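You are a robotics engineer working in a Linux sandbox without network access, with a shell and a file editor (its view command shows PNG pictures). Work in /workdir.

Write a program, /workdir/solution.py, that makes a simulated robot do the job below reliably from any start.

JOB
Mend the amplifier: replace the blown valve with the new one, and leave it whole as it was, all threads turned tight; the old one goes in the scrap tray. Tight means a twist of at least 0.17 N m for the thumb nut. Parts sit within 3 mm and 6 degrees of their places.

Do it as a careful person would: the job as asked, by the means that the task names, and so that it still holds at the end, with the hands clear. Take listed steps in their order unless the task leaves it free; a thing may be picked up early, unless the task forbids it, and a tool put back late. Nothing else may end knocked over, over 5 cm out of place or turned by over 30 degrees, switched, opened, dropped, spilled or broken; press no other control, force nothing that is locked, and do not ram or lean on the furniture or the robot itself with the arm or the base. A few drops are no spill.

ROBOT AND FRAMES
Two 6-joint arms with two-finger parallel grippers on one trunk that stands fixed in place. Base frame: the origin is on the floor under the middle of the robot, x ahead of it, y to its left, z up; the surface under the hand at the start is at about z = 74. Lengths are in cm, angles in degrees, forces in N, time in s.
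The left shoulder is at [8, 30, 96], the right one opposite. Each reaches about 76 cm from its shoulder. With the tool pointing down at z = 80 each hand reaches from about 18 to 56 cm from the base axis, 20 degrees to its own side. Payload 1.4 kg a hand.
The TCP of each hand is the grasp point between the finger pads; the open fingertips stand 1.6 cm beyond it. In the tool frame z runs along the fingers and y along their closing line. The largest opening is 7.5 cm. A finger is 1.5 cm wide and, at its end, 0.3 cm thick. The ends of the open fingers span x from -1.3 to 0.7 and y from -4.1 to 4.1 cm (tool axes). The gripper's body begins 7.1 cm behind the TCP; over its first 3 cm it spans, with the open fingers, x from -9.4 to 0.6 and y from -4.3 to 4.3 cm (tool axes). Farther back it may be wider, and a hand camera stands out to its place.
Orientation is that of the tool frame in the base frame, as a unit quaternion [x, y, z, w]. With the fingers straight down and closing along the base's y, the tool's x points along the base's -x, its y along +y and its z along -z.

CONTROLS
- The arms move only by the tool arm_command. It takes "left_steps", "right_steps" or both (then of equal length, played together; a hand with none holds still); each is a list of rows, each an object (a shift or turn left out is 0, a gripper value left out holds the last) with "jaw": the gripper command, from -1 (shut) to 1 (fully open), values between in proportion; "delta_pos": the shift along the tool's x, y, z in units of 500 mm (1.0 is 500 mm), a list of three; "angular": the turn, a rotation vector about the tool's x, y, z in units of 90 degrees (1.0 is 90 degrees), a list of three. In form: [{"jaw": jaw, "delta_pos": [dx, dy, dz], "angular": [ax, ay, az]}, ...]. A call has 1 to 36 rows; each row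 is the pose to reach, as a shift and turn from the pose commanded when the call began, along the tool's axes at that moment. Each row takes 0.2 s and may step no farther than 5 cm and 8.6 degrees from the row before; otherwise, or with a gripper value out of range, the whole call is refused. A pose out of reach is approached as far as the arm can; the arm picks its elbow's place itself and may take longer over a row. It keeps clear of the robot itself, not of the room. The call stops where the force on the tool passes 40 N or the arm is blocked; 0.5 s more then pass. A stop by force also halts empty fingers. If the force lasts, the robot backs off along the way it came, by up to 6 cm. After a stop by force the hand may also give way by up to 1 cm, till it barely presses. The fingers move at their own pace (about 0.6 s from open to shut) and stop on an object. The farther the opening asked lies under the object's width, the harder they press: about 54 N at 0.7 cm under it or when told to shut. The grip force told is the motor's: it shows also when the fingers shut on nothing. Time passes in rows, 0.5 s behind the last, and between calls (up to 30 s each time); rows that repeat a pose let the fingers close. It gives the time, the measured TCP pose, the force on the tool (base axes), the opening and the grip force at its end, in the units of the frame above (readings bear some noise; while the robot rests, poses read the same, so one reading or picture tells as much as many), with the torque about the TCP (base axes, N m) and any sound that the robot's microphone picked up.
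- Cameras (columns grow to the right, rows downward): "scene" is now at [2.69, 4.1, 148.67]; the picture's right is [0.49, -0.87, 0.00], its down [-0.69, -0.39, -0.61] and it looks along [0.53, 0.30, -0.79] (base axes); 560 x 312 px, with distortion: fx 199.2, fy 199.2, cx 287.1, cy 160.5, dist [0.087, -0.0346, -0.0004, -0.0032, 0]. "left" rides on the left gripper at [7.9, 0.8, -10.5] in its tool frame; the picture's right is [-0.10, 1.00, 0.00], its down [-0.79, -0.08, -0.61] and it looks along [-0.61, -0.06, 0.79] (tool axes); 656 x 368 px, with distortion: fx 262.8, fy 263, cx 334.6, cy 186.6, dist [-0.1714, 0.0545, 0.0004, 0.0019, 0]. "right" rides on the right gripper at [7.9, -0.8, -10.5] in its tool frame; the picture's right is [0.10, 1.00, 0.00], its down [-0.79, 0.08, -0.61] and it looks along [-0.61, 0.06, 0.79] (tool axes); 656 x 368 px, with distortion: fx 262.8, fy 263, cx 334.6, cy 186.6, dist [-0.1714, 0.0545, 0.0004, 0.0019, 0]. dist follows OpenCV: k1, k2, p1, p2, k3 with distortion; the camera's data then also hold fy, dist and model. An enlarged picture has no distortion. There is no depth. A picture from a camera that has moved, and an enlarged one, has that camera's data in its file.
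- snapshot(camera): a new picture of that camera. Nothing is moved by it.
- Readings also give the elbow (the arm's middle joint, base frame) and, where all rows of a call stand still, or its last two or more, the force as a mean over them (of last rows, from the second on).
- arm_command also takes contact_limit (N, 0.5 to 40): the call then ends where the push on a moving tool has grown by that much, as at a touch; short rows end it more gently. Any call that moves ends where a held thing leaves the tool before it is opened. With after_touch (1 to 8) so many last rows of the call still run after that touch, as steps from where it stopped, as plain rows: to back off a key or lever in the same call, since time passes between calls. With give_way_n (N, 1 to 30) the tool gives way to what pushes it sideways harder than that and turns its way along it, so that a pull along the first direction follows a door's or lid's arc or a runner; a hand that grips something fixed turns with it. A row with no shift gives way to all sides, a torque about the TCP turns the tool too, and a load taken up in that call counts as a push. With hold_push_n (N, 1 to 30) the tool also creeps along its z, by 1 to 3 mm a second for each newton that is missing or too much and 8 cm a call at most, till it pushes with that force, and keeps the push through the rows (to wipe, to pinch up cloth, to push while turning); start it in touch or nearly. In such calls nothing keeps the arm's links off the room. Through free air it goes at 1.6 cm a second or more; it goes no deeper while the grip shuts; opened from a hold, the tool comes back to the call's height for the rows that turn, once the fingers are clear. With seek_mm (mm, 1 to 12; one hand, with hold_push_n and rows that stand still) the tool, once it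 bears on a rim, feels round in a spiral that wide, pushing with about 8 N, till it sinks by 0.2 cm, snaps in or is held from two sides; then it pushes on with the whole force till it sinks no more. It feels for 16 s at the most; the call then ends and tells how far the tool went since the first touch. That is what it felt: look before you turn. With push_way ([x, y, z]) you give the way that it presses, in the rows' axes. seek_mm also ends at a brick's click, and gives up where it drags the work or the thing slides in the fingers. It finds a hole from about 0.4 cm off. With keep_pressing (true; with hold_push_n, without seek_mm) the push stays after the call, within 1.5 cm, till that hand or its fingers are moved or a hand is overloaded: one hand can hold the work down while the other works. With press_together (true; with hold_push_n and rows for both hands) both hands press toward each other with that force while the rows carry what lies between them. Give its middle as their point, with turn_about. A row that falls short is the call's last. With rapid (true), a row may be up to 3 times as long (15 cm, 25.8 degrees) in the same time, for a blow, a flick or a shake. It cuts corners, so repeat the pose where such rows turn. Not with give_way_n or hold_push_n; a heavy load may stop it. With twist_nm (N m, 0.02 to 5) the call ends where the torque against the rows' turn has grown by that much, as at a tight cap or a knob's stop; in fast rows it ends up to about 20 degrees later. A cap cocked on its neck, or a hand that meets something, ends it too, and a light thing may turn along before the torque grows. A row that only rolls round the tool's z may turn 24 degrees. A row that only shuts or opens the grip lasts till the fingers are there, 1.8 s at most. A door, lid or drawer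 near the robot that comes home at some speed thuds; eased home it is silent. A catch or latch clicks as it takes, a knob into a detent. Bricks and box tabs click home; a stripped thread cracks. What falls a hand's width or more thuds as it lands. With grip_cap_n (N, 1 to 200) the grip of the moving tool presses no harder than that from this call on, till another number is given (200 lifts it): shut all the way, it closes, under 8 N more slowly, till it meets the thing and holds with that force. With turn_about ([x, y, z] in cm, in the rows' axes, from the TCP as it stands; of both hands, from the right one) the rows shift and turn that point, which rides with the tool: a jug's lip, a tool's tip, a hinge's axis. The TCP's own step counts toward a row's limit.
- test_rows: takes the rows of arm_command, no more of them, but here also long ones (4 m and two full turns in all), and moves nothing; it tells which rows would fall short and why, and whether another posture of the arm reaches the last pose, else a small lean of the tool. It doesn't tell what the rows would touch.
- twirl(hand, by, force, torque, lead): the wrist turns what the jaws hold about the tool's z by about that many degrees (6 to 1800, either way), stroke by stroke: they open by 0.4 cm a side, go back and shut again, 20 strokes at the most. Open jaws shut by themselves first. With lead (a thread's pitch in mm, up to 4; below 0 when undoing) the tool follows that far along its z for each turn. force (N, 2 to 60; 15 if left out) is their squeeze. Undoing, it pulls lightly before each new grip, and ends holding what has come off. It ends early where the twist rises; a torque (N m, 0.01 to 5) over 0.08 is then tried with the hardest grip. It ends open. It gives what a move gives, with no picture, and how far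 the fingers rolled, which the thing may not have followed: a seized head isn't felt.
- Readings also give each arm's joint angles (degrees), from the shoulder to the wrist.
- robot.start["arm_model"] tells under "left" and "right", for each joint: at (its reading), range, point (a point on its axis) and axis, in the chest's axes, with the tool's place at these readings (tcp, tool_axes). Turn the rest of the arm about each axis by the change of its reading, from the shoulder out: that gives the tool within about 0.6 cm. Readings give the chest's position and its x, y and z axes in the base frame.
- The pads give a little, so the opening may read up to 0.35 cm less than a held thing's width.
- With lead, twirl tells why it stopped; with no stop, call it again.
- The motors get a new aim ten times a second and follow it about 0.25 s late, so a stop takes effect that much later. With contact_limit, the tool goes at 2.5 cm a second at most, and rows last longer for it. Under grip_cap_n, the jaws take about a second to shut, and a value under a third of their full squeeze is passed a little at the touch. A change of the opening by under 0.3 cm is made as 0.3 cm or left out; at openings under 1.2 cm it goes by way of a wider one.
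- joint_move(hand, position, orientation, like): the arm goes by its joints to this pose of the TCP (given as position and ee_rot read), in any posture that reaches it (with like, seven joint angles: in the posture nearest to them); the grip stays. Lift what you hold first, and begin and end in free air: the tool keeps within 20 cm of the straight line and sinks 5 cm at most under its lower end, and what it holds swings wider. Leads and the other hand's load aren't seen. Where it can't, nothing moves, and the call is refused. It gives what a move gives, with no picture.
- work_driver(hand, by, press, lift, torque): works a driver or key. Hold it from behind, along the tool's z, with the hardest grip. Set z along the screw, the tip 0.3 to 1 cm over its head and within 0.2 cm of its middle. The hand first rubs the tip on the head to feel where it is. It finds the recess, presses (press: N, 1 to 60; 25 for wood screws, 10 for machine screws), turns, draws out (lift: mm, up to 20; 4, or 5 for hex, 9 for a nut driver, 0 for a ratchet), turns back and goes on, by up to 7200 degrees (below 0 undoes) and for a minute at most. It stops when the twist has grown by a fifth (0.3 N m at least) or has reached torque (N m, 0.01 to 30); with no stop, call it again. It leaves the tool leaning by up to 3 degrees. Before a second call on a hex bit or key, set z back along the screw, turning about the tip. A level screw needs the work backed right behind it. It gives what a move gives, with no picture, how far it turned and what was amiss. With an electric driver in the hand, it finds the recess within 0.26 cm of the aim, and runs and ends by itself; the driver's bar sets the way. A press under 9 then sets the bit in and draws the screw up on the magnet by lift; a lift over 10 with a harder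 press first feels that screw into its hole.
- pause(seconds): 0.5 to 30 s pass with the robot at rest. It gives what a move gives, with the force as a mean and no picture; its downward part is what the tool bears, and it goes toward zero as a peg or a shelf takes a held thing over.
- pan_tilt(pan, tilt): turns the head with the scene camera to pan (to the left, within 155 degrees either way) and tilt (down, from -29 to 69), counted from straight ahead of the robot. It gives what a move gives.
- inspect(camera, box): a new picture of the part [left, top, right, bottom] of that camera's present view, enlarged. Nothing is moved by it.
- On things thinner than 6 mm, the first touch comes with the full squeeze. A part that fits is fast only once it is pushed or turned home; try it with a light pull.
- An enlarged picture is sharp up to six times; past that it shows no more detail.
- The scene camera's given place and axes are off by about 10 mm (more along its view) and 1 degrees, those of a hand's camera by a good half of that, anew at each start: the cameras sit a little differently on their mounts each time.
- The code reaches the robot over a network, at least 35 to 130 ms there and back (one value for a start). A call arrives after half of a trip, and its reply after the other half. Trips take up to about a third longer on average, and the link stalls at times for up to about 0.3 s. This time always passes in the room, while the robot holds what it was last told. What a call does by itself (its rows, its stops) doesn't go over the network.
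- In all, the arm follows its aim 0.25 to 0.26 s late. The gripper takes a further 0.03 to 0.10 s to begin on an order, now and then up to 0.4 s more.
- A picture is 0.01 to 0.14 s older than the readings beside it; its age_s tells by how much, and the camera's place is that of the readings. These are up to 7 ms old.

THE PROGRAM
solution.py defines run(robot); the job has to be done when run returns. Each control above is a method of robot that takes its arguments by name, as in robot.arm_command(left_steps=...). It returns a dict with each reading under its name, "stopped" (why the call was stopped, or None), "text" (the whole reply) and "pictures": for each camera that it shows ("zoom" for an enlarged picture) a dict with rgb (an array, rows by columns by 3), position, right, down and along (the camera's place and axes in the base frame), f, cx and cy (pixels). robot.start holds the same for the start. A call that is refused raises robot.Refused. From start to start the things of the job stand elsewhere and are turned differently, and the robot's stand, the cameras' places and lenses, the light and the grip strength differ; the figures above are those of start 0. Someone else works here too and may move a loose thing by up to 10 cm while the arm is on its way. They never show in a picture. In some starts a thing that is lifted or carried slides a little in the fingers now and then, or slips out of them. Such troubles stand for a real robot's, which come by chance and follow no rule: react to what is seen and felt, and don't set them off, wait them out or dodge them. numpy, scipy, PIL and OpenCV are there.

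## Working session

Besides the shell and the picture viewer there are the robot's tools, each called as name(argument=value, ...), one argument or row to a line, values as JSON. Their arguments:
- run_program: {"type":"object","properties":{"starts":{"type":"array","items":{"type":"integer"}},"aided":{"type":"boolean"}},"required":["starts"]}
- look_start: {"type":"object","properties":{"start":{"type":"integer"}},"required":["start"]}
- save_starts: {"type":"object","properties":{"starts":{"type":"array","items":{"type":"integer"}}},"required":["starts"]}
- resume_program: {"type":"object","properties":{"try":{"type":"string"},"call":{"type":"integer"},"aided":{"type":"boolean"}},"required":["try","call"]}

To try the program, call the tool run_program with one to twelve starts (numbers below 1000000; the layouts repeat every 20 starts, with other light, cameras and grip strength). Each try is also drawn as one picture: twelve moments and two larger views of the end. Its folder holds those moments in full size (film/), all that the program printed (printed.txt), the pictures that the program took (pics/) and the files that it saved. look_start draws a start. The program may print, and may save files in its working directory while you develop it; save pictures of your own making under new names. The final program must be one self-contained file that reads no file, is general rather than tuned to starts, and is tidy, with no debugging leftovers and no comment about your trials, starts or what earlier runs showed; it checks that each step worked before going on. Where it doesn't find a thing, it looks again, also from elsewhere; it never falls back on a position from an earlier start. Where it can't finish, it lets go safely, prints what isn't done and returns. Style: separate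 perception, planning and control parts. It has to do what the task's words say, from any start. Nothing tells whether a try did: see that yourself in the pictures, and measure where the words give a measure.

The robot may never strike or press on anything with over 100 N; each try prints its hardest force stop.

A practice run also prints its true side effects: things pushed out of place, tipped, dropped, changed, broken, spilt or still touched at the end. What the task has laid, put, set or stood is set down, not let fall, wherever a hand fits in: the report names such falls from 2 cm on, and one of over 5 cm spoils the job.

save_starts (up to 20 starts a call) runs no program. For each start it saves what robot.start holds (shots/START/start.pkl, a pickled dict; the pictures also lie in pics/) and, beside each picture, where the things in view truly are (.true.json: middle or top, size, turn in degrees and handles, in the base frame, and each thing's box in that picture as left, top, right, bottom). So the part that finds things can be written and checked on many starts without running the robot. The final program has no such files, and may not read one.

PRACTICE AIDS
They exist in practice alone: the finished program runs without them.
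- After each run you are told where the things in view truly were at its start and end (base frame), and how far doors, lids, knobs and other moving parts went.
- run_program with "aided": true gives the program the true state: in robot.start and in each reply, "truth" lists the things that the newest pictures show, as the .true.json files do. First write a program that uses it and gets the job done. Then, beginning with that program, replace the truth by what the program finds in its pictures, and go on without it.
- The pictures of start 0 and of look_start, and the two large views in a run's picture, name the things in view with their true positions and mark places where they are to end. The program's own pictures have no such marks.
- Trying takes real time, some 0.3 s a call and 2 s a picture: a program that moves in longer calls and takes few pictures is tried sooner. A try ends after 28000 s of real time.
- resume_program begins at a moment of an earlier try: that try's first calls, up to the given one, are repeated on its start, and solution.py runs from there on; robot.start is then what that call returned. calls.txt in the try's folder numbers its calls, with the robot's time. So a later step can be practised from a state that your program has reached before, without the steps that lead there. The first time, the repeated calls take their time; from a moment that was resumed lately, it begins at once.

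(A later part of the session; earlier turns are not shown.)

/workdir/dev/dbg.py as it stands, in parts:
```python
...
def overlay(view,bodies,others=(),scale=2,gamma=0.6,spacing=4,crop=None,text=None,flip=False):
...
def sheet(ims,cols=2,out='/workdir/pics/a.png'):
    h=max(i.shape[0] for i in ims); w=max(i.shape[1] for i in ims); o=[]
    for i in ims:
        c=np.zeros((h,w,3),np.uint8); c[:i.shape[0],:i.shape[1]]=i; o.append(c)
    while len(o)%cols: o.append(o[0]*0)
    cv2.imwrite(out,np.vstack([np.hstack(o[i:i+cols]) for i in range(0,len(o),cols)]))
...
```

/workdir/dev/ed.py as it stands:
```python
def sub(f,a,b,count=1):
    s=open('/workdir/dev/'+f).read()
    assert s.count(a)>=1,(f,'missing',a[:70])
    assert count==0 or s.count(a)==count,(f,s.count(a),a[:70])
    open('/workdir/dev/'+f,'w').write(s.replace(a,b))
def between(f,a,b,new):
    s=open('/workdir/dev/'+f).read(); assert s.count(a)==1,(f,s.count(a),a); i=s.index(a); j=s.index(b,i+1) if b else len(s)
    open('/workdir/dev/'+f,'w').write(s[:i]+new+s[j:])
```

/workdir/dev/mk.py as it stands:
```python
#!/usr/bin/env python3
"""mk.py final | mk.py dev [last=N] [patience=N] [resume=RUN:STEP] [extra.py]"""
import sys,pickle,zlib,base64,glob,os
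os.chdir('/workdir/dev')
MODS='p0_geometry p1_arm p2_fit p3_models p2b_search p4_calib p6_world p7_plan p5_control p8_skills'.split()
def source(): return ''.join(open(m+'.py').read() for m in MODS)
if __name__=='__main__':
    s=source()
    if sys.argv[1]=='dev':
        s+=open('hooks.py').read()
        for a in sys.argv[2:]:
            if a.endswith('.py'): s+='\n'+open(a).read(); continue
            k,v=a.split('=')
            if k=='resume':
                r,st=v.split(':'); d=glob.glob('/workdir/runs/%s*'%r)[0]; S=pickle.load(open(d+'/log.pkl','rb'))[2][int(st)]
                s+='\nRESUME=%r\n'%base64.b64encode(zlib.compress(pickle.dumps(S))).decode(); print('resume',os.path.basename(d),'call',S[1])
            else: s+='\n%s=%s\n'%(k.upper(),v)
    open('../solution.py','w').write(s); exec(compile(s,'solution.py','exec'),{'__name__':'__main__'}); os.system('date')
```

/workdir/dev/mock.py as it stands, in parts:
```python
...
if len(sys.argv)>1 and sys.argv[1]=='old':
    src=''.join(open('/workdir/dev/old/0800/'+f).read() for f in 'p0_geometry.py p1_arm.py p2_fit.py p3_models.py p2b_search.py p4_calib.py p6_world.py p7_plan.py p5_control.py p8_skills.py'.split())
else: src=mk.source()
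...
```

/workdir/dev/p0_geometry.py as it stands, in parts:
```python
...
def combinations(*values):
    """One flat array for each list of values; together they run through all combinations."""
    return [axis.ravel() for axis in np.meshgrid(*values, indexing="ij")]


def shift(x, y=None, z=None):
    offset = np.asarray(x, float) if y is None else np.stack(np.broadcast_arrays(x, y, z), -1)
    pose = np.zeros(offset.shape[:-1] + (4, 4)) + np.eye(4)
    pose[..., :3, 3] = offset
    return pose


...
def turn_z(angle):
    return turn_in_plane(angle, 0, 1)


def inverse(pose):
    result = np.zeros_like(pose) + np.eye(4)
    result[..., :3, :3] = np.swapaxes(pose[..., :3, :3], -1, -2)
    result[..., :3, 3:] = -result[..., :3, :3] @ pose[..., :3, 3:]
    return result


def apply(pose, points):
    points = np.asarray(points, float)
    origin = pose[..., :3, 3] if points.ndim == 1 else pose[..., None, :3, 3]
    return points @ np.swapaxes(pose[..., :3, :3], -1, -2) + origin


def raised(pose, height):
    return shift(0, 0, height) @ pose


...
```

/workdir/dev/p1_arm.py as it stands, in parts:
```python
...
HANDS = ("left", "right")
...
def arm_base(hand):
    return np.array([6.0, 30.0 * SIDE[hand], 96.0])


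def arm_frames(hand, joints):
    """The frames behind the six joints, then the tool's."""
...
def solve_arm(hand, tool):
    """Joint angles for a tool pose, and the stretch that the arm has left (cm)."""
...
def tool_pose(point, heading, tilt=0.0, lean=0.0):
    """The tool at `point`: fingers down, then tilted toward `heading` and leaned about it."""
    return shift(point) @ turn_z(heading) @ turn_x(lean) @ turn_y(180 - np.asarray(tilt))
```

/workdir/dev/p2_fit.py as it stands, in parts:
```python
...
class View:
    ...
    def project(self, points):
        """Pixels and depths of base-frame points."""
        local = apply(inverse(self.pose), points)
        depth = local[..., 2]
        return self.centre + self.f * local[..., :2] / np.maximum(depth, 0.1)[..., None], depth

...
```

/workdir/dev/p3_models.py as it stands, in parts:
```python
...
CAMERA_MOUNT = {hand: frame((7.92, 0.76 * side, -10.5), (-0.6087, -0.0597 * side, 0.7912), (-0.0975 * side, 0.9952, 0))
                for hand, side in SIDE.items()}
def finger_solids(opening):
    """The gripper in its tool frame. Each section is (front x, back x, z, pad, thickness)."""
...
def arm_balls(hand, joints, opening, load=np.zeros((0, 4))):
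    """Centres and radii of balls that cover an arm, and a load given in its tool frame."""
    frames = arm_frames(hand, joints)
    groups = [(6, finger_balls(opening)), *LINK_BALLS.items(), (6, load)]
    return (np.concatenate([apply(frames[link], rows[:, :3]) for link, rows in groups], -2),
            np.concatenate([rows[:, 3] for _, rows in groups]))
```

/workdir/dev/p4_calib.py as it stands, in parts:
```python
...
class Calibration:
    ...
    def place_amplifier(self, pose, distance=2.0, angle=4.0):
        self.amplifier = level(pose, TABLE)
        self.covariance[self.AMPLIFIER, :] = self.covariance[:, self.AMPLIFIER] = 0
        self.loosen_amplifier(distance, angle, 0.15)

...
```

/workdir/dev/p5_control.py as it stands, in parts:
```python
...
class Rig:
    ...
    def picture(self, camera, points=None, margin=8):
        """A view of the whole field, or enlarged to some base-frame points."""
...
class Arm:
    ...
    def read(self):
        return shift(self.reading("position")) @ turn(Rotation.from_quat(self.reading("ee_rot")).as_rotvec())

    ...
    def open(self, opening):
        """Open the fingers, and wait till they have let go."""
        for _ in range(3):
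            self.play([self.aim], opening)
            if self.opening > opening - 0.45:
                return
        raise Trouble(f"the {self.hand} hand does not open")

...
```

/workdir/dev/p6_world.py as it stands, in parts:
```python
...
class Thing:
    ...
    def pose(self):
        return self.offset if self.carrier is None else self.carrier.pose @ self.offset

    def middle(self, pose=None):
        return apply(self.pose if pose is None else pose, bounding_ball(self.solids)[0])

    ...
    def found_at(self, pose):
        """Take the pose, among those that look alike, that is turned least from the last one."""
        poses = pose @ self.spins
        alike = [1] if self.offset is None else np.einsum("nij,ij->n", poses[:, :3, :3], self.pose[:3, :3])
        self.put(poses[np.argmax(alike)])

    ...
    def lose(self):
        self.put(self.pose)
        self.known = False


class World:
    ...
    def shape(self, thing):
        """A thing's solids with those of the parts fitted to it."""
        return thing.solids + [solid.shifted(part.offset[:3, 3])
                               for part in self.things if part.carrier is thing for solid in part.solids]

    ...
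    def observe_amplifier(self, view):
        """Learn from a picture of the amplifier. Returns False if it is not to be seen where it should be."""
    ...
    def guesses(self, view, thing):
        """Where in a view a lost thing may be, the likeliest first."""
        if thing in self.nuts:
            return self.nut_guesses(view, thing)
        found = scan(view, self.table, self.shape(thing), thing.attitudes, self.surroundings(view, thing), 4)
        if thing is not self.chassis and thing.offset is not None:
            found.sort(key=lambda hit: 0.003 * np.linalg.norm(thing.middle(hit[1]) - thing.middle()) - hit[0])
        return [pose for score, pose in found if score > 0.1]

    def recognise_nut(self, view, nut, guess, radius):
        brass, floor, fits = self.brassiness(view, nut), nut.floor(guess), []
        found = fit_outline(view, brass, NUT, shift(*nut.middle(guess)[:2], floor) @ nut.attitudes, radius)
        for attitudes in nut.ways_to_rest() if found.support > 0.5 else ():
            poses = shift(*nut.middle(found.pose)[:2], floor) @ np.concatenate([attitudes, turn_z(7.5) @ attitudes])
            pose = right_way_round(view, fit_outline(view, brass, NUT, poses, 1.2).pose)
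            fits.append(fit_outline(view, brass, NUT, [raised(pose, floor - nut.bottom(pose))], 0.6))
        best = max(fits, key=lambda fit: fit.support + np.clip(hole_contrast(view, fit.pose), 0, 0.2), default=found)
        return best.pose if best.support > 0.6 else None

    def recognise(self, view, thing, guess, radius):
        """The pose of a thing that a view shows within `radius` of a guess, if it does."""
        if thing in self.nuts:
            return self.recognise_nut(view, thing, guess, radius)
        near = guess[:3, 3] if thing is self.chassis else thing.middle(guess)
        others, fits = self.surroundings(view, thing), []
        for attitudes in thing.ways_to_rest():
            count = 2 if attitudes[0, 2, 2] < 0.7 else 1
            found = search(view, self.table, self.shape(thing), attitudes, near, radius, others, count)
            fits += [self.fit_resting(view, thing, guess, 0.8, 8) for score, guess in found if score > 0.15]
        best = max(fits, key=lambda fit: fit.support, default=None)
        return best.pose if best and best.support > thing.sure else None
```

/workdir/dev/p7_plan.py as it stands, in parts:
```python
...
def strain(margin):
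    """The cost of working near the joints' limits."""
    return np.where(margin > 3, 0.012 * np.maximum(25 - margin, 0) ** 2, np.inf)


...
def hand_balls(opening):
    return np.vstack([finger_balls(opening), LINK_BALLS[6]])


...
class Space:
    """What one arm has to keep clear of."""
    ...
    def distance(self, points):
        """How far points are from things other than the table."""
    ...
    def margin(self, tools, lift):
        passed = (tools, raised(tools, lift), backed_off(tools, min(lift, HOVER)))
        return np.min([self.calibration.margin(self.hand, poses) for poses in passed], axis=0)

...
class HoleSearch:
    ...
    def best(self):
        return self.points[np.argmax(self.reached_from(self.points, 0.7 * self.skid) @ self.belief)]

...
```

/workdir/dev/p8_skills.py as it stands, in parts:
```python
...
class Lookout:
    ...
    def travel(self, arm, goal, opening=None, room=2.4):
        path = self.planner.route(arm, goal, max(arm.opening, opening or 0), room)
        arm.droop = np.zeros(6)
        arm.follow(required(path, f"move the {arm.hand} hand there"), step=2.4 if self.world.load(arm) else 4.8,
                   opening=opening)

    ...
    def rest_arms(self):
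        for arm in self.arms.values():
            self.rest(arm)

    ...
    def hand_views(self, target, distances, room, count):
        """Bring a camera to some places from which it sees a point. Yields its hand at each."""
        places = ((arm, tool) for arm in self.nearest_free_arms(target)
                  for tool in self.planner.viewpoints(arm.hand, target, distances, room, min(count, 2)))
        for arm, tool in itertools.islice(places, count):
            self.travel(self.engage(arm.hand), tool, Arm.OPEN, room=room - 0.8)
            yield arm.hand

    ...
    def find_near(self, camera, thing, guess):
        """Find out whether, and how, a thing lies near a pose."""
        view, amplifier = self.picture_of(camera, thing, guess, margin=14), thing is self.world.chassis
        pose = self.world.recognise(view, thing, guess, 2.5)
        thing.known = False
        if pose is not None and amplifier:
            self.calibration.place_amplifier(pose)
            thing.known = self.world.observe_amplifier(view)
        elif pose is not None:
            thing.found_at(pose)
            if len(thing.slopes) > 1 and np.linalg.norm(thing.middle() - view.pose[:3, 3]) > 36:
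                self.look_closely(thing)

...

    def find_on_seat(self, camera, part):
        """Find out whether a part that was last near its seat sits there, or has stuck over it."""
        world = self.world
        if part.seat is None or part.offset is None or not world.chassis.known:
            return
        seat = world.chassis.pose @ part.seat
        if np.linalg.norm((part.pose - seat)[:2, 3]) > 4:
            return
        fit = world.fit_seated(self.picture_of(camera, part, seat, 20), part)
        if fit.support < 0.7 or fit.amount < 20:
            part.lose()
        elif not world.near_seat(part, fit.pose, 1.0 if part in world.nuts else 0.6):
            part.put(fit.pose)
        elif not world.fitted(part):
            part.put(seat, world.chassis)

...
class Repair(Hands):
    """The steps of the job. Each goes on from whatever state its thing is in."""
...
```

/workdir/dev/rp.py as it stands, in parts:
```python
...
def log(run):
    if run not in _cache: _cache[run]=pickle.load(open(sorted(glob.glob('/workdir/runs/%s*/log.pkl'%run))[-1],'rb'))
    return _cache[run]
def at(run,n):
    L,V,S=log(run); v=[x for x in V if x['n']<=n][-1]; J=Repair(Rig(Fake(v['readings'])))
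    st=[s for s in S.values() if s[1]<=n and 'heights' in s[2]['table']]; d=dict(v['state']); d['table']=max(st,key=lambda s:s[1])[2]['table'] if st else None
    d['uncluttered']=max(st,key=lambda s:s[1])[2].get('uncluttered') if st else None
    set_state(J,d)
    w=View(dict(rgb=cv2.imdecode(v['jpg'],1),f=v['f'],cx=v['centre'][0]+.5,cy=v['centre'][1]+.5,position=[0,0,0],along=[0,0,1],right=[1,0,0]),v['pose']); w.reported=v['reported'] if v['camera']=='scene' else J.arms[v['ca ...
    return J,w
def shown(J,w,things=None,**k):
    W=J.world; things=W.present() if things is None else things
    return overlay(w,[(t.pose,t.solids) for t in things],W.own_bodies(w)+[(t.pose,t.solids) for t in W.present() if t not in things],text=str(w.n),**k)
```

```bash
cd /workdir/dev; grep -n "recognise\|def arm_base" -A1 p*.py x_*.py hooks.py | grep -v "^--" | cut -c1-160; cat > t2.py <<'E'
from ed import *
sub('p6_world.py','''        return [pose for score, pose in found if score > 0.1]
''','''        shoulders = [arm_base(hand) for hand in HANDS]
        return [pose for score, pose in found if score > 0.1 and cdist([thing.middle(pose)], shoulders).min() < 82]
''')
sub('p6_world.py','''        return best.pose if best.support > 0.6 else None
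''','''        return best if best.support > 0.6 else None
''')
sub('p6_world.py','''"""The pose of a thing that a view shows within `radius` of a guess, if it does."""''','''"""The fit of a thing that a view shows within `radius` of a guess, if it does."""''')
sub('p6_world.py','''        return best.pose if best and best.support > thing.sure else None
''','''        return best if best and best.support > thing.sure else None
''')
between('p8_skills.py','''        pose = self.world.recognise(view, thing, guess, 2.5)''','''    def find_on_seat''','''        fit = self.world.recognise(view, thing, guess, 2.5)
        thing.known = False
        if fit and amplifier:
            self.calibration.place_amplifier(fit.pose)
            thing.known = self.world.observe_amplifier(view)
        elif fit:
            thing.found_at(fit.pose)
            doubtful = len(thing.slopes) > 1 or fit.support < thing.sure + 0.1
            if doubtful and np.linalg.norm(thing.middle() - view.pose[:3, 3]) > 36:
                self.look_closely(thing)

    def look_closely(self, thing):
        """Check with a hand's camera on a thing that was made out from afar."""
        for hand in self.hand_views(thing.middle(), (20, 25, 31), 3.2, 3):
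            self.find_near(hand, thing, thing.pose)
            if thing.known:
                return
        thing.lose()
        self.rest_arms()

''')
E
python3 t2.py; cat ed.py; sed -n 125,160p p8_skills.py; cat p1_arm.py
```

```text
p1_arm.py:13:def arm_base(hand):
p1_arm.py-14-    return np.array([6.0, 30.0 * SIDE[hand], 96.0])
p6_world.py:305:    def recognise_nut(self, view, nut, guess, radius):
p6_world.py-306-        brass, floor, fits = self.brassiness(view, nut), nut.floor(guess), []
p6_world.py:315:    def recognise(self, view, thing, guess, radius):
p6_world.py-316-        """The pose of a thing that a view shows within `radius` of a guess, if it does."""
p6_world.py:318:            return self.recognise_nut(view, thing, guess, radius)
p6_world.py-319-        near = guess[:3, 3] if thing is self.chassis else thing.middle(guess)
p8_skills.py:144:        pose = self.world.recognise(view, thing, guess, 2.5)
p8_skills.py-145-        thing.known = False
def sub(f,a,b,count=1):
    s=open('/workdir/dev/'+f).read()
    assert s.count(a)>=1,(f,'missing',a[:70])
    assert count==0 or s.count(a)==count,(f,s.count(a),a[:70])
    open('/workdir/dev/'+f,'w').write(s.replace(a,b))
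def between(f,a,b,new):
    s=open('/workdir/dev/'+f).read(); assert s.count(a)==1,(f,s.count(a),a); i=s.index(a); j=s.index(b,i+1) if b else len(s)
    open('/workdir/dev/'+f,'w').write(s[:i]+new+s[j:])
        for arm, tool in itertools.islice(places, count):
            self.travel(self.engage(arm.hand), tool, Arm.OPEN, room=room - 0.8)
            yield arm.hand

    def outlooks(self):
        """Views of the table: from the head, then from the hands, around the amplifier first."""
        yield self.rig.overview(0.0)
        self.rest_arms()
        for pan in (25.0, -25.0):
            yield self.rig.overview(pan)
        if self.world.chassis.known:
            around = apply(self.world.chassis.pose, [(0, 14, 0), (-15, 4, 0), (15, 4, 0)])
            for target in [*around, *np.column_stack(combinations((40, 65), (0, 25, -25), TABLE))]:
                for hand in self.hand_views(target, (32, 38, 45), 5, 1):
                    yield self.rig.picture(hand)

    def find_near(self, camera, thing, guess):
        """Find out whether, and how, a thing lies near a pose."""
        view, amplifier = self.picture_of(camera, thing, guess, margin=14), thing is self.world.chassis
        fit = self.world.recognise(view, thing, guess, 2.5)
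        thing.known = False
        if fit and amplifier:
            self.calibration.place_amplifier(fit.pose)
            thing.known = self.world.observe_amplifier(view)
        elif fit:
            thing.found_at(fit.pose)
            doubtful = len(thing.slopes) > 1 or fit.support < thing.sure + 0.1
            if doubtful and np.linalg.norm(thing.middle() - view.pose[:3, 3]) > 36:
                self.look_closely(thing)

    def look_closely(self, thing):
        """Check with a hand's camera on a thing that was made out from afar."""
        for hand in self.hand_views(thing.middle(), (20, 25, 31), 3.2, 3):
            self.find_near(hand, thing, thing.pose)
            if thing.known:
                return


# =============================================================================
# Arm kinematics. Joints: base yaw, shoulder, elbow, wrist pitch, wrist yaw, roll.
# =============================================================================

HANDS = ("left", "right")
SIDE = {"left": 1, "right": -1}
UPPER_ARM, FOREARM, WRIST_LINK, HAND_LENGTH, CRANK = 26.4, (6.0, 24.5), 7.4, 16.63, 4.4
JOINT_RANGE = np.array([[-148, 173], [-88, 118], [2, 175], [-88, 88], [-88, 88], [-118, 118]], float)


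def arm_base(hand):
    return np.array([6.0, 30.0 * SIDE[hand], 96.0])


def arm_frames(hand, joints):
    """The frames behind the six joints, then the tool's."""
    yaw, shoulder, elbow, pitch, swing, roll = np.moveaxis(joints, -1, 0)
    links = (shift(arm_base(hand)) @ turn_z(yaw),
             shift(2, 0, 0) @ turn_y(shoulder),
             shift(0, 0, UPPER_ARM) @ turn_y(elbow),
             shift(-FOREARM[0], 0, FOREARM[1]) @ turn_y(pitch),
             shift(0, 0, WRIST_LINK) @ turn_x(-swing),
             turn_z(roll),
             shift(CRANK, 0, HAND_LENGTH))
    return list(itertools.accumulate(links, np.matmul))


def joint_twists(hand, joints):
    """Base-frame twist of the hand per radian of each joint, as columns."""
    axes = ((2, 1), (1, 1), (1, 1), (1, 1), (0, -1), (2, 1))
    return np.column_stack([sign * adjoint(f)[:, 3 + axis]
                            for f, (axis, sign) in zip(arm_frames(hand, joints), axes)])


def solve_arm(hand, tool):
    """Joint angles for a tool pose, and the stretch that the arm has left (cm)."""
    wrist = apply(tool, (-CRANK, 0, -HAND_LENGTH)) - arm_base(hand)
    yaw = bearing(wrist)
    local = turn_z(-yaw) @ tool
    pitch = wrap(np.degrees(np.arctan2(local[..., 0, 2], local[..., 2, 2])) - 120) + 120
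    swing = np.degrees(np.arcsin(np.clip(local[..., 1, 2], -1, 1)))
    roll = bearing((turn_x(swing) @ turn_y(-pitch) @ local)[..., :3, 0])
    out = np.hypot(wrist[..., 0], wrist[..., 1]) - 2 - WRIST_LINK * np.sin(np.radians(pitch))
    up = wrist[..., 2] - WRIST_LINK * np.cos(np.radians(pitch))
    a, b, span = UPPER_ARM, np.hypot(*FOREARM), np.hypot(out, up)
    bend = np.arccos(np.clip((span ** 2 - a * a - b * b) / (2 * a * b), -1, 1))
    shoulder = np.degrees(np.arctan2(out, up) - np.arctan2(b * np.sin(bend), a + b * np.cos(bend)))
    elbow = np.degrees(bend + np.arctan2(*FOREARM))
    return np.stack([yaw, shoulder, elbow, pitch - shoulder - elbow, swing, roll], -1), a + b - span


def limit_margin(joints):
    return np.minimum(joints - JOINT_RANGE[:, 0], JOINT_RANGE[:, 1] - joints).min(-1)


def tool_pose(point, heading, tilt=0.0, lean=0.0):
    """The tool at `point`: fingers down, then tilted toward `heading` and leaned about it."""
    return shift(point) @ turn_z(heading) @ turn_x(lean) @ turn_y(180 - np.asarray(tilt))
```

```bash
cd /workdir/dev; cat > t.py <<'E'
exec(open('/workdir/dev/rp.py').read())
L,V,S=log('042_start172')
for i in list(range(550,560))+list(range(569,578)):
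    n,k,r=L[i]
    if 'left_position' in r: print(i+1,n,r['left_position'],r['left_contact_force'],r['left_torque'],r['left_width'],r['left_joint angles'],len(k.get('left_steps',[])),[np.round(np.array(k['left_steps'][-1]['delta_pos'])*50,2)] if 'left_steps' in k else '',[t['centre'] for t in r.get('truth',[]) if t['name']=='thumb nut'])
J,w=at('042_start172',556); a=shown(J,w); print(J.arms['left'].pose); W=J.world
sp=Space(W,'left',W.nuts); arm=J.arms['left']
for dz in (0,-2.4):
    c,r=arm_balls('left',solve_arm('left',raised(arm.pose,dz))[0],3.75); d=sp.distance(c)-r; i=d.argsort()[:4]; print(dz,d[i],c[i],r[i])
J,w=at('042_start172',574); b=shown(J,w); print(J.arms['left'].pose)
sheet([a,b],2)
E
OMP_NUM_THREADS=1 python3 t.py
```

```text
551 arm_command [34.47, 9.18, 82.74] [-6.3, 0.4, 16.1] [-0.05, -1.98, 0.22] 3.69 [35.3, 22.4, 0.0, 112.8, 36.9, 101.9, 67.6] 10 [array([18.49,  0.71,  7.84])] [[30.0, 16.3, 74.6], [33.0, 10.1, 74.6]]
552 pause [34.46, 9.18, 82.75] [-5.3, 1.1, 15.1] [-0.11, -1.81, 0.17] 3.72 [35.3, 22.4, 0.0, 112.8, 36.9, 101.9, 67.6] 0  [[30.0, 16.3, 74.6], [33.0, 10.1, 74.6]]
554 arm_command [34.72, 9.11, 82.27] [-13.5, 3.7, 25.2] [-0.15, -3.15, 0.35] 3.66 [35.6, 22.3, 0.0, 114.4, 34.1, 103.0, 67.9] 2 [array([0.37, 0.23, 2.16])] [[30.0, 16.3, 74.6], [33.0, 10.1, 74.6]]
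555 pause [34.73, 9.11, 82.31] [-12.8, 3.5, 24.7] [-0.07, -2.88, 0.32] 3.69 [35.7, 22.2, 0.0, 114.4, 34.1, 103.0, 67.9] 0  [[30.0, 16.3, 74.6], [33.0, 10.1, 74.6]]
557 arm_command [34.81, 9.54, 82.43] [-0.7, -1.1, 0.8] [0.09, 0.03, 0.06] 3.75 [36.5, 21.6, 0.0, 114.9, 34.2, 106.3, 68.9] 4 [array([0.49, 0.01, 2.45])] [[30.0, 16.3, 74.6], [33.0, 10.1, 74.6]]
558 pause [35.03, 9.07, 82.44] [-1.7, -0.1, 3.6] [0.09, 0.05, 0.08] 3.75 [36.5, 21.7, 0.0, 114.9, 33.1, 105.3, 68.9] 0  [[30.0, 16.3, 74.6], [33.0, 10.1, 74.6]]
559 arm_command [35.25, 8.93, 85.44] [5.8, -4.2, -0.9] [0.12, 0.04, 0.02] 3.75 [35.8, 18.6, 0.0, 111.5, 39.0, 104.0, 68.2] 5 [array([-1.18, -0.7 , -3.79])] [[30.0, 16.3, 74.6], [33.0, 10.1, 74.6]]
560 arm_command [23.89, 54.65, 100.17] [-1.8, -4.1, -2.5] [-0.02, 0.0, 0.04] 3.75 [-54.1, -1.1, 0.0, 100.5, 61.2, 90.6, 2.8] 17 [array([-19.98,  43.27, -13.19])] [[30.0, 16.3, 74.6], [33.0, 10.1, 74.6]]
570 pause [34.31, 9.62, 82.58] [-7.7, -2.5, 18.4] [1.21, -1.7, 0.43] 3.78 [35.7, 22.2, 0.0, 113.6, 34.5, 101.8, 53.1] 0  [[30.0, 16.3, 74.6], [33.0, 10.1, 74.6]]
572 arm_command [34.53, 9.79, 81.82] [-15.6, -1.0, 29.8] [1.7, -2.85, 0.8] 3.78 [36.3, 23.2, 0.0, 114.3, 32.8, 104.0, 53.9] 2 [array([ 0.3 , -0.04,  2.14])] [[30.0, 16.3, 74.6], [33.0, 10.1, 74.6]]
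573 pause [34.52, 9.79, 81.82] [-15.4, -0.8, 28.7] [1.7, -2.76, 0.76] 3.78 [36.3, 23.2, 0.0, 114.3, 32.8, 104.1, 53.9] 0  [[30.0, 16.3, 74.6], [33.0, 10.1, 74.6]]
575 arm_command [33.0, 9.69, 75.72] [-3.5, 3.2, 7.8] [0.17, -0.03, 0.09] 3.78 [34.9, 32.1, 0.0, 117.6, 23.5, 97.7, 52.2] 4 [array([0.46, 0.01, 2.45])] [[30.0, 16.3, 74.6], [32.6, 10.6, 74.6]]
576 arm_command [33.0, 9.69, 75.71] [-3.9, 2.2, 7.0] [0.18, 0.02, 0.08] 3.78 [34.9, 32.3, 0.0, 117.2, 23.9, 97.7, 51.8] 1 [array([-0.06,  0.07,  0.09])] [[30.0, 16.3, 74.6], [32.6, 10.6, 74.6]]
577 arm_command [32.98, 9.65, 75.7] [-2.0, 1.5, 7.5] [0.17, 0.09, 0.01] 3.78 [35.1, 32.6, 0.0, 116.8, 24.4, 97.8, 51.9] 1 [array([-0.06,  0.07,  0.08])] [[30.0, 16.3, 74.6], [32.6, 10.6, 74.6]]
578 arm_command [32.99, 9.65, 75.71] [0.4, 0.0, 7.3] [0.26, 0.17, -0.02] 3.78 [35.2, 32.3, 0.0, 117.2, 24.0, 98.1, 52.0] 1 [array([-0.09,  0.1 ,  0.08])] [[30.0, 16.3, 74.6], [32.6, 10.6, 74.6]]
[[-0.83 -0.51  0.24 34.77]
 [-0.5   0.86  0.08  9.34]
 [-0.25 -0.05 -0.97 82.31]
 [ 0.    0.    0.    1.  ]]
0 [0.59 1.54 1.62 1.67] [[40.87  9.37 90.04]
 [41.6  10.02 92.35]
 [40.73 11.49 92.26]
 [40.67  9.97 92.73]] [1.8 1.3 1.3 2. ]
-2.4 [0.18 0.4  0.47 0.59] [[41.6  10.02 89.95]
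 [40.67  9.97 90.33]
 [40.73 11.49 89.86]
 [40.87  9.37 87.64]] [1.3 2.  1.3 1.8]
[[-0.92 -0.28  0.26 34.66]
 [-0.27  0.96  0.09 10.09]
 [-0.27  0.02 -0.96 81.86]
 [ 0.    0.    0.    1.  ]]
```

```bash
cd /workdir/dev; sed -n 1,131p p3_models.py | cut -c1-200 | sed -n '20,131p'
```

```text
    box((-9.45, -3.75), (4.8, 10.6), (6.1, 10.18), "slate", 0.6, 0.5),
    box((4.6, 9.12), (4.8, 10.6), (6.1, 10.18), "slate", 0.6, 0.5),
    Cylinder(0.3, 7.77, 1.37, DECK, 10.6, "steel", 0.5),
    Cylinder(0, 0, 1.63, DECK, SOCKET_TOP, "china", 0.5),
    disc(0, 0, 1.05, SOCKET_TOP, "groove"),
    disc(0, 0, 0.7, SOCKET_TOP + 0.01, "china"),
] + [solid for side in (-1, 1) for solid in (
    Cylinder(side * STUD_X, 0, 0.295, DECK, STUD_TOP - 0.1, "steel"),
    Cylinder(side * 4.2, 0, 1.1, DECK, 6.7, "china", 0.3),
    Cylinder(side * 4.2, 0, 0.9, 6.7, 11.1, "glass", 0))]


def cage_solids():
    x, y, half = 8.23, 2.68, 0.14
    solids = [box((-8.5, 8.5), (-2.8, 2.8), (10.33, CAGE_HEIGHT), "slate"),
              box((-2.39, 2.39), (-0.7, 0.7), (10.3, CAGE_HEIGHT + HANDLE_HEIGHT), "brown", 1, 0.15)]

    def strip(x0, x1, y0, y1, heights, weight):
        solids.append(box((x0 - half, x1 + half), (y0 - half, y1 + half), heights, "black", weight, creases=False))

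    for side in (-1, 1):
        for place in np.linspace(-x, x, 8):
            strip(place, place, side * y, side * y, (0.6, 9.6), 0.4)
        for place in (-1.0, 1.0):
            strip(side * x, side * x, place, place, (0.6, 9.6), 0.4)
        for heights in ((0, 0.6), (9.6, 10.33)):
            strip(-x, x, side * y, side * y, heights, 0.7)
            strip(side * x, side * x, 2 * half - y, y - 2 * half, heights, 0.7)
    return solids


CAGE = cage_solids()
CAGE_BULK = [box((-8.5, 8.5), (-2.8, 2.8), (0, CAGE_HEIGHT), "slate"), CAGE[1]]
NUT = [Cylinder(0, 0, NUT_RADIUS, COLLAR + 0.01, NUT_HEIGHT - 0.01, "knurl", 0.3), Cylinder(0, 0, 0.68, 0, COLLAR, "knurl", 0.3),
       disc(0, 0, NUT_RADIUS, NUT_HEIGHT, "brass", 2), disc(0, 0, 0.34, NUT_HEIGHT + 0.01, "knurl", 1.5),
       disc(0, 0, NUT_RADIUS, COLLAR, "brass", 2), disc(0, 0, 0.34, -0.01, "groove", 1.5)]
SHIELD = [Cylinder(0, 0, 2.04, 0, SHIELD_HEIGHT, "red"), disc(0, 0, 1.09, SHIELD_HEIGHT, "maroon")]
BAR = [box((-7.59, 7.59), (-0.89, 0.89), (0, BAR_HEIGHT), "brown")] + [
    disc(x, 0, 0.4, BAR_HEIGHT, "groove") for x in (-STUD_X, STUD_X)]


def valve_solids(base_colour):
    return [Cylinder(0, 0, 0.98, 0.15, 1.35, "slate", 0.15),
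            Cylinder(0, 0, 1.57, 1.35, 2.82, base_colour, 1.5),
            Cylinder(0, 0, 1.43, 2.82, 6.7, "glass", 0.6),
            Cylinder(0, 0, 1.1, 6.7, 7.8, "glass", 0)]


TRAY_FLOOR = 0.4
TRAY = [Hull([(sx * (6.47 - inset - dx), sy * (4.97 - inset - dy), z) for inset, z in ((0, 3), (0.22, 0))
              for dx, dy in ((0, 0.5), (0.5, 0)) for sx in (-1, 1) for sy in (-1, 1)], "blue", creases=False)]
TRAY_BULK = [box((-6.1, 6.1), (-4.6, 4.6), (0, TRAY_FLOOR), "blue")] + [solid for side in (-1, 1) for solid in (
    box((-6.5, 6.5), (side * 4.6, side * 5), (0, 3), "blue"), box((side * 6.1, side * 6.5), (-4.6, 4.6), (0, 3), "blue"))]
STAND = [box((-5.2, 5.2), (-2.5, 2.5), (0, 1.8), "wood", 1, 0.15)] + [disc(x, 0, 1.05, 1.8, "groove") for x in (-2.7, 2.7)]

CAMERA_MOUNT = {hand: frame((7.92, 0.76 * side, -10.5), (-0.6087, -0.0597 * side, 0.7912), (-0.0975 * side, 0.9952, 0))
                for hand, side in SIDE.items()}


def finger_solids(opening):
    """The gripper in its tool frame. Each section is (front x, back x, z, pad, thickness)."""
    solids = [box((-9.4, 0.7), (-opening / 2 - 3.3, opening / 2 + 3.3), (-10, -4.99), "black", 0)]
    for side in (-1, 1):
        def corners(*points):
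            return [(x, side * (opening / 2 - 0.04 + y), z) for x, y, z in points]
        tip = corners((0.72, 0, 1.37), (-0.48, 0, 1.55), (0.72, 0.216, 1.37), (-0.48, 0.216, 1.55))
        knee = corners((0.676, 0.068, -0.97), (-2.75, 0.068, -0.97), (0.676, 0.645, -0.97), (-2.75, 0.3, -0.97))
        root = corners((0.536, 0.433, -5), (-6.42, 0.433, -5), (0.536, 2.463, -5), (-6.42, 0.5, -5))
        solids += [Hull(tip + knee, "black", creases=False), Hull(knee + root, "black", creases=False)]
    return solids


TRUNK = [box((-10, 16.3), (-38, 38), (70, 92), "black", 0)]


def balls(xs, ys, zs, radius):
    """Rows of x, y, z and radius for a lattice of balls."""
    return np.column_stack(combinations(xs, ys, zs, radius))


def cover(solids):
    """A lattice of balls that fills the box around some solids."""
    corners = corners_of(solids)
    low, high = corners.min(0), corners.max(0)
    radius = min(2.1, (high - low).min() / 2)
    counts = np.ceil((high - low - 2 * radius) / (1.5 * radius) - 0.01).astype(int) + 1
    return balls(*map(np.linspace, low + radius, high - radius, counts), 1.2 * radius)


def finger_balls(opening):
    sections = ((1.2, -0.35, 0.33), (0.5, -0.9, 0.4), (-0.3, -1.6, 0.5), (-1.3, -2.5, 0.7),
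                (-2.7, -3.6, 0.95), (-4.3, -5.0, 1.25), (-6.0, -7.0, 1.8))
    return np.vstack([balls(np.linspace(back, 0.7 - 0.9 * radius, 3), side * (opening / 2 + radius - 0.2), z, radius)
                      for z, back, radius in sections for side in (-1, 1)])


LINK_BALLS = {
    1: balls(0, 0, (14, 20, 26), 4.5),
    2: balls(-6, 0, (1, 6, 11, 16, 20), 3.8),
    3: np.vstack([balls(0, 0, 0, 4.3), balls(-3, 0, 3, 3.8)]),
    4: np.vstack([balls((-4.5, -7.5), 0, 0.5, 3.8), balls(-6.5, 0, -3, 3.3)]),
    6: np.vstack([balls((-7.8, -4.4, -1), (-3, 0, 3), -8.6, 2.0), balls(-4.4, 0, (-11.5, -14.5, -17.5), 3.4),
                  balls(-8.5, np.linspace(-3.4, 3.4, 5), -8, 1.3), balls(-8.5, (-3.4, 3.4), -9.4, 1.3),
                  balls(-8, 0, -11.5, 2.0), balls((0, 2, 4, 6), 0, -11.2, 1.0), balls(8.5, 0, -11.3, 2.2)])}


def arm_balls(hand, joints, opening, load=np.zeros((0, 4))):
    """Centres and radii of balls that cover an arm, and a load given in its tool frame."""
    frames = arm_frames(hand, joints)
    groups = [(6, finger_balls(opening)), *LINK_BALLS.items(), (6, load)]
    return (np.concatenate([apply(frames[link], rows[:, :3]) for link, rows in groups], -2),
            np.concatenate([rows[:, 3] for _, rows in groups]))
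```

```bash
cd /workdir/dev; cat x_body.py | head -40; cat body.py | head -40; ls /workdir/runs | head -40 | tr '\n' ' '; cat dbg.py
```

```text
def run(robot):
    rig = Rig(robot); rng = np.random.default_rng(1); out = []
    for hand in ('right', 'left'):
        arm = rig.arms[hand]; arm.move(raised(arm.pose, 12)); start = arm.joints
        for n in range(130 if hand == 'right' else 30):
            while True:
                q = np.array([-SIDE[hand] * rng.uniform(35, 110), rng.uniform(-20, 70), rng.uniform(70, 165), rng.uniform(-20, 80), rng.uniform(-45, 45), rng.uniform(-110, 110)])
                t = arm_frames(hand, q)[-1]
                if 76 < t[2, 3] < 112 and t[0, 3] < 30 and t[2, 2] < 0.2: break
            qs = np.linspace(start, q, 37)[1:]
            rows = []
            for aim in arm_frames(hand, qs)[-1]:
                twist = to_twist(inverse(arm.aim) @ aim)
                rows.append({"delta_pos": (twist[:3] / 50).tolist(), "angular": (twist[3:] * 2 / np.pi).tolist()})
            try: text = robot.test_rows(**{hand + '_steps': rows})['text']
            except robot.Refused as e: text = 'REFUSED %s' % e
            out.append((hand, qs, text))
        arm.move(Planner.rest_pose(hand))
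    pickle.dump(out, open('body.pkl', 'wb'))
import pickle,re,collections,sys
sys.path.insert(0,'/workdir/dev'); import mk
exec(mk.source())
np.set_printoptions(precision=1,suppress=True,linewidth=170)
o=pickle.load(open('/workdir/runs/030_start3/body.pkl','rb'))
free=[];hit=[]
for h,q,t in o:
    m=re.search(r'\(row (\d+): ([^;]*)',t)
    if not m:
        if 'every row' in t: free+=[(h,x) for x in q]
        continue
    n=int(m.group(1)); free+=[(h,x) for x in q[:max(0,n-2)]]
    if 'body' in m.group(2): hit.append((h,q[n-1]))
def B(h,q):
    c,r=arm_balls(h,q,7.5); c=c*[1,-SIDE[h],1]; return c,r
F=np.array([B(h,q)[0] for h,q in free]); H=np.array([B(h,q)[0] for h,q in hit]); R=B(*free[0])[1]
print(len(F),len(H))
if __name__=='__main__':
    # map of the least x reached by free ball surfaces over (y,z)
    P=F.reshape(-1,3); RR=np.tile(R,len(F))
    for z in range(124,72,-4):
        print(z,' '.join('%4.0f'%((P[m,0]-RR[m]).min()) if (m:=(np.abs(P[:,1]-y)<2)&(np.abs(P[:,2]-z)<2)).any() else '   .' for y in range(-32,33,4)))
    print('   ',' '.join('%4d'%y for y in range(-32,33,4)))
    for c,(h,q) in list(zip(H,hit))[:40]:
        m=(c[:,2]<108); k=np.flatnonzero(m)[(c[m,0]-R[m]).argmin()]; print(h[0],q,k,c[k],R[k],'%.1f'%(c[k,0]-R[k]))
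002_start1 003_start3 004_start0 005_start0 006_start0 007_start0 008_start0 009_start0 010_start0 011_start0 012_start0 013_start0 014_start0 015_start0 016_start21 016_start22 016_start23 016_start24 016_start25 016_start26 016_start27 016_start28 016_start29 016_start30 017_start30 017_start31 017_start32 017_start33 017_start34 017_start35 017_start36 017_start37 017_start38 017_start39 017_start40 018_start0 019_start0 020_start14 020_start2 020_start6 import pickle,glob,os,sys,time
np.set_printoptions(precision=2,suppress=True,linewidth=170)
def overlay(view,bodies,others=(),scale=2,gamma=0.6,spacing=4,crop=None,text=None,flip=False):
    im=(255*(np.clip(view.rgb,0,255)/255)**gamma).astype(np.uint8)[...,::-1]
    im=np.ascontiguousarray(cv2.resize(im,None,fx=scale,fy=scale,interpolation=cv2.INTER_CUBIC))
    for k,(p,s) in enumerate(bodies):
        e=Edges(view,p,s,list(others)+[b for j,b in enumerate(bodies) if j!=k],spacing)
        for q,sg in zip(e.pixels,e.signed):
            cv2.circle(im,tuple(np.rint(((q+.5)*scale-.5)*16).astype(int).tolist()),10,(0,255,0) if sg else (255,255,0),-1,cv2.LINE_AA,4)
    if crop is not None: im=np.ascontiguousarray(im[int(crop[1]*scale):int(crop[3]*scale),int(crop[0]*scale):int(crop[2]*scale)])
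    if flip: im=np.ascontiguousarray(im[::-1,::-1])
    if text: cv2.putText(im,text,(4,16),0,0.55,(0,255,255),1)
    return im
def sheet(ims,cols=2,out='/workdir/pics/a.png'):
    h=max(i.shape[0] for i in ims); w=max(i.shape[1] for i in ims); o=[]
    for i in ims:
        c=np.zeros((h,w,3),np.uint8); c[:i.shape[0],:i.shape[1]]=i; o.append(c)
    while len(o)%cols: o.append(o[0]*0)
    cv2.imwrite(out,np.vstack([np.hstack(o[i:i+cols]) for i in range(0,len(o),cols)]))
def tw(T):
    t=to_twist(T); return np.r_[t[:3],np.degrees(t[3:])]
def true(r,name): return [t for t in r.get('truth',[]) if t['name']==name and 'centre' in t]
def true_amp(r):
    c=true(r,'guard cage')[0]; a=true(r,'valve amplifier')[0]
    return shift(c['centre'][0],c['centre'][1],74)@turn_z(c['yaw'])
```

```bash
cd /workdir/dev; cat > x_side.py <<'E'
def _finish(self, _):
    L, R = self.arms['left'], self.arms['right']
    target = np.array([36, -12, 112.0])
    self.travel(R, tool_pose((36, -12, 105), 20, 0), 3.75)
    heading, tilt = combinations(np.arange(-120, -30, 5), np.arange(80, 140, 3))
    att = tool_pose((0, 0, 0), heading, tilt); cams = att @ CAMERA_MOUNT['left']
    tools = shift(target - cams[:, :3, 3] - 36 * cams[:, :3, 2]) @ att
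    cost = strain(self.calibration.margin('left', tools)) + 60 * np.abs(cams[:, 2, 2])
    self.travel(L, tools[cost.argmin()], 7.5)
    for h, o in ((20, 3.75), (65, 3.75), (110, 3.75), (-25, 3.75), (-70, 3.75), (-70, 7.5), (-70, 0), (20, 0)):
        try:
            self.travel(R, tool_pose((36, -12, 105), h, 0), o)
            self.rig.picture('left', apply(R.pose, [(-11, -6, 3), (4, 6, 3), (-11, -6, -16), (4, 6, -16), (-11, 6, -16)]))
        except Trouble as t: print(t)
_prep = Repair.prepare
def _both(self, _):
    _prep(self, _); _finish(self, _)
Repair.prepare = _both
E
./mk.py dev last=0 x_side.py
```

```text
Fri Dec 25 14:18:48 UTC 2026
```

run_program(
  starts=[174],
  aided=true,
)

```text
start 174: the program ran to its end; ended at 427 s after 347 calls; force stops 0; side effects: none; picture: runs/043_start174/film.png
truly, at the start (base frame, cm): valve amplifier middle [49.1, 7.7, 82.6], turned -109.0 degrees; guard cage middle [45.5, 9.0, 85.7], turned -109.0 degrees; new valve middle [65.2, 1.6, 75.6], turned -99.0 degrees; valve shield middle [45.5, 9.0, 83.8], turned -109.0 degrees; thumb nut middle [47.8, 15.4, 90.6], turned -109.0 degrees; thumb nut middle [43.3, 2.6, 90.6], turned -109.0 degrees; scrap tray top [52.7, -15.8, 74.4], turned 90.0 degrees; transistor middle [48.7, -46.2, 74.7], turned -90.0 degrees; scrap tray middle [52.7, -15.8, 75.5], turned -90.0 degrees; yellow potentiometer middle [54.7, -46.2, 75.7], turned -90.0 degrees; pedal battery middle [47.7, -53.2, 74.8], turned -90.0 degrees; circuit board middle [59.2, -53.2, 75.6], turned -90.0 degrees; valve stand middle [66.7, -15.2, 74.9], turned -90.0 degrees; parts rest middle [59.2, -53.2, 74.6], turned -90.0 degrees; pedal base middle [59.2, -64.0, 75.0],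 turned -90.0 degrees
truly, at the end (base frame, cm): valve amplifier middle [49.1, 7.7, 82.6], turned -109.0 degrees; guard cage middle [45.5, 9.0, 85.7], turned -109.0 degrees; new valve middle [65.2, 1.6, 75.6], turned -99.0 degrees; valve shield middle [45.5, 9.0, 83.8], turned -109.0 degrees; thumb nut middle [47.8, 15.4, 90.6], turned -109.0 degrees; thumb nut middle [43.3, 2.6, 90.6], turned -109.0 degrees; scrap tray top [52.7, -15.8, 74.4], turned 90.0 degrees; pedal battery middle [47.7, -53.2, 74.8], turned -90.0 degrees; transistor middle [48.7, -46.2, 74.7], turned -90.0 degrees; yellow potentiometer middle [54.7, -46.2, 75.7], turned -90.0 degrees; transistor middle [54.7, -40.0, 74.7], turned -90.0 degrees; circuit board middle [59.2, -53.2, 75.6], turned -90.0 degrees; parts rest middle [59.2, -53.2, 74.6], turned -90.0 degrees
While finding the parts: found no way to move the right hand there.
While finding the parts: found no way to move the right hand there.
While finding the parts: found no way to move the right hand there.
While finding the parts: found no way to move the right hand there.
While finding the parts: found no way to move the right hand there.
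While finding the parts: found no way to move the right hand there.
undone: ['finding the parts'] time 427.1
```

```bash
cd /workdir/dev; grep -n "new valve\|look_closely" /workdir/runs/043_start174/trace.txt | head -8 | cut -c1-170; cat > x_side.py <<'E'
def _finish(self, _):
    L, R = self.arms['left'], self.arms['right']
    def rp(roll): return arm_frames('right', np.array([25., 0, 90, 60, 0, roll]))[-1]
    target = apply(rp(0), (-4.4, 0, -7))
    self.travel(R, rp(0), 3.75)
    heading, tilt, roll = combinations(np.arange(-120, -30, 5), np.arange(40, 140, 4), np.arange(-180, 180, 15))
    att = tool_pose((0, 0, 0), heading, tilt) @ turn_z(roll); cams = att @ CAMERA_MOUNT['left']
    tools = shift(target - cams[:, :3, 3] - 36 * cams[:, :3, 2]) @ att
    cost = strain(self.calibration.margin('left', tools)) + 100 * np.abs(cams[:, :3, 2] @ rp(0)[:3, 2])
    self.travel(L, tools[cost.argmin()], 7.5)
    for h, o in ((0, 3.75), (45, 3.75), (90, 3.75), (-45, 3.75), (-90, 3.75), (-90, 7.5), (-90, 0), (90, 7.5)):
        try:
            self.travel(R, rp(h), o)
            self.rig.picture('left', apply(R.pose, [(-11, -6, 3), (4, 6, 3), (-11, -6, -16), (4, 6, -16), (-11, 6, -16)]))
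        except Trouble as t: print(t)
_prep = Repair.prepare
def _both(self, _):
    _prep(self, _); _finish(self, _)
Repair.prepare = _both
E
./mk.py dev last=0 patience=1 x_side.py
```

```text
39:  41   64.7   survey((amplifier,scrap tray,new valve), (valve stand))
46:  46   65.8       find_on_seat(scene, new valve) ->   
47:  47   65.8         fit_resting(view47, new valve, @[64.2  6.3 75.6], 0.80, 8) -> fit 0.93/63  
48:  47   65.8         fit_resting(view47, new valve, @[61.5 -1.4 75.6], 0.80, 8) -> fit 0.52/35  
49:  47   65.8       find_near(scene, new valve, @[64.9  5.5 75.6]) ->  new valve at [64.05  2.35 75.53] err [-1.15  0.75 -0.07] tilt 92.0/92 
50:  47   65.8     find_in(view44, new valve) ->  new valve at [64.05  2.35 75.53] err [-1.15  0.75 -0.07] tilt 92.0/92 cpu 2.3
55:  51   72.1     transfer(new valve, ., (thumb nut,thumb nut,guard cage,keeper bar)) -> r9 cost 18.2  
98: 102  138.3   survey((amplifier,scrap tray,new valve), (valve stand))
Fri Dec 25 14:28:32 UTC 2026
```

run_program(
  starts=[174],
  aided=true,
)

```text
start 174: the program ran to its end; ended at 118 s after 77 calls; force stops 0; side effects: none; picture: runs/044_start174/film.png
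truly, at the start (base frame, cm): valve amplifier middle [49.1, 7.7, 82.6], turned -109.0 degrees; guard cage middle [45.5, 9.0, 85.7], turned -109.0 degrees; new valve middle [65.2, 1.6, 75.6], turned -99.0 degrees; valve shield middle [45.5, 9.0, 83.8], turned -109.0 degrees; thumb nut middle [47.8, 15.4, 90.6], turned -109.0 degrees; thumb nut middle [43.3, 2.6, 90.6], turned -109.0 degrees; scrap tray top [52.7, -15.8, 74.4], turned 90.0 degrees; transistor middle [48.7, -46.2, 74.7], turned -90.0 degrees; scrap tray middle [52.7, -15.8, 75.5], turned -90.0 degrees; yellow potentiometer middle [54.7, -46.2, 75.7], turned -90.0 degrees; pedal battery middle [47.7, -53.2, 74.8], turned -90.0 degrees; circuit board middle [59.2, -53.2, 75.6], turned -90.0 degrees; valve stand middle [66.7, -15.2, 74.9], turned -90.0 degrees; parts rest middle [59.2, -53.2, 74.6], turned -90.0 degrees; pedal base middle [59.2, -64.0, 75.0], turned -90.0 degrees
truly, at the end (base frame, cm): valve amplifier middle [49.1, 7.7, 82.6], turned -109.0 degrees; guard cage middle [45.5, 9.0, 85.7], turned -109.0 degrees; new valve middle [65.2, 1.6, 75.6], turned -99.0 degrees; valve shield middle [45.5, 9.0, 83.8], turned -109.0 degrees; thumb nut middle [47.8, 15.4, 90.6], turned -109.0 degrees; thumb nut middle [43.3, 2.6, 90.6], turned -109.0 degrees; scrap tray top [52.7, -15.8, 74.4], turned 90.0 degrees; scrap tray middle [52.7, -15.8, 75.5], turned -90.0 degrees; valve stand middle [66.7, -15.2, 74.9], turned -90.0 degrees
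undone: [] time 117.8
```

```bash
cd /workdir/dev; cat > t.py <<'E'
exec(open('/workdir/dev/rp.py').read())
L,V,S=log('044_start174'); ims=[]
for v in V[-8:]:
    J,w=at('044_start174',v['n']); R=J.arms['right']
    im=overlay(w,[(R.pose,finger_solids(R.opening)[1:])],scale=1,gamma=0.45,text='%d o%.1f'%(v['n'],R.opening))
    rows=hand_balls(R.opening); px,d=w.project(apply(R.pose,rows[:,:3]))
    m=np.zeros(im.shape[:2],np.uint8)
    for p,dd,r in zip(px,d,rows[:,3]): cv2.circle(m,tuple(int(x) for x in p),int(r*w.f/dd),255,-1)
    cs=cv2.findContours(m,cv2.RETR_LIST,cv2.CHAIN_APPROX_NONE)[0]; cv2.drawContours(im,cs,-1,(0,0,255),1)
    ims.append(im); print(im.shape, apply(inverse(R.pose),w.pose[:3,3]))
sheet(ims,2)
E
OMP_NUM_THREADS=1 python3 t.py
```

```text
(373, 656, 3) [-0.53 35.28 -6.18]
(373, 656, 3) [22.99 22.39 -6.23]
(373, 656, 3) [30.82 -3.58 -6.01]
(373, 656, 3) [-26.41  27.75  -6.17]
(373, 656, 3) [-39.68   3.87  -6.32]
(373, 656, 3) [-39.63   3.82  -6.3 ]
(373, 656, 3) [-39.66   3.88  -6.31]
(373, 656, 3) [30.92 -3.63 -6.29]
```

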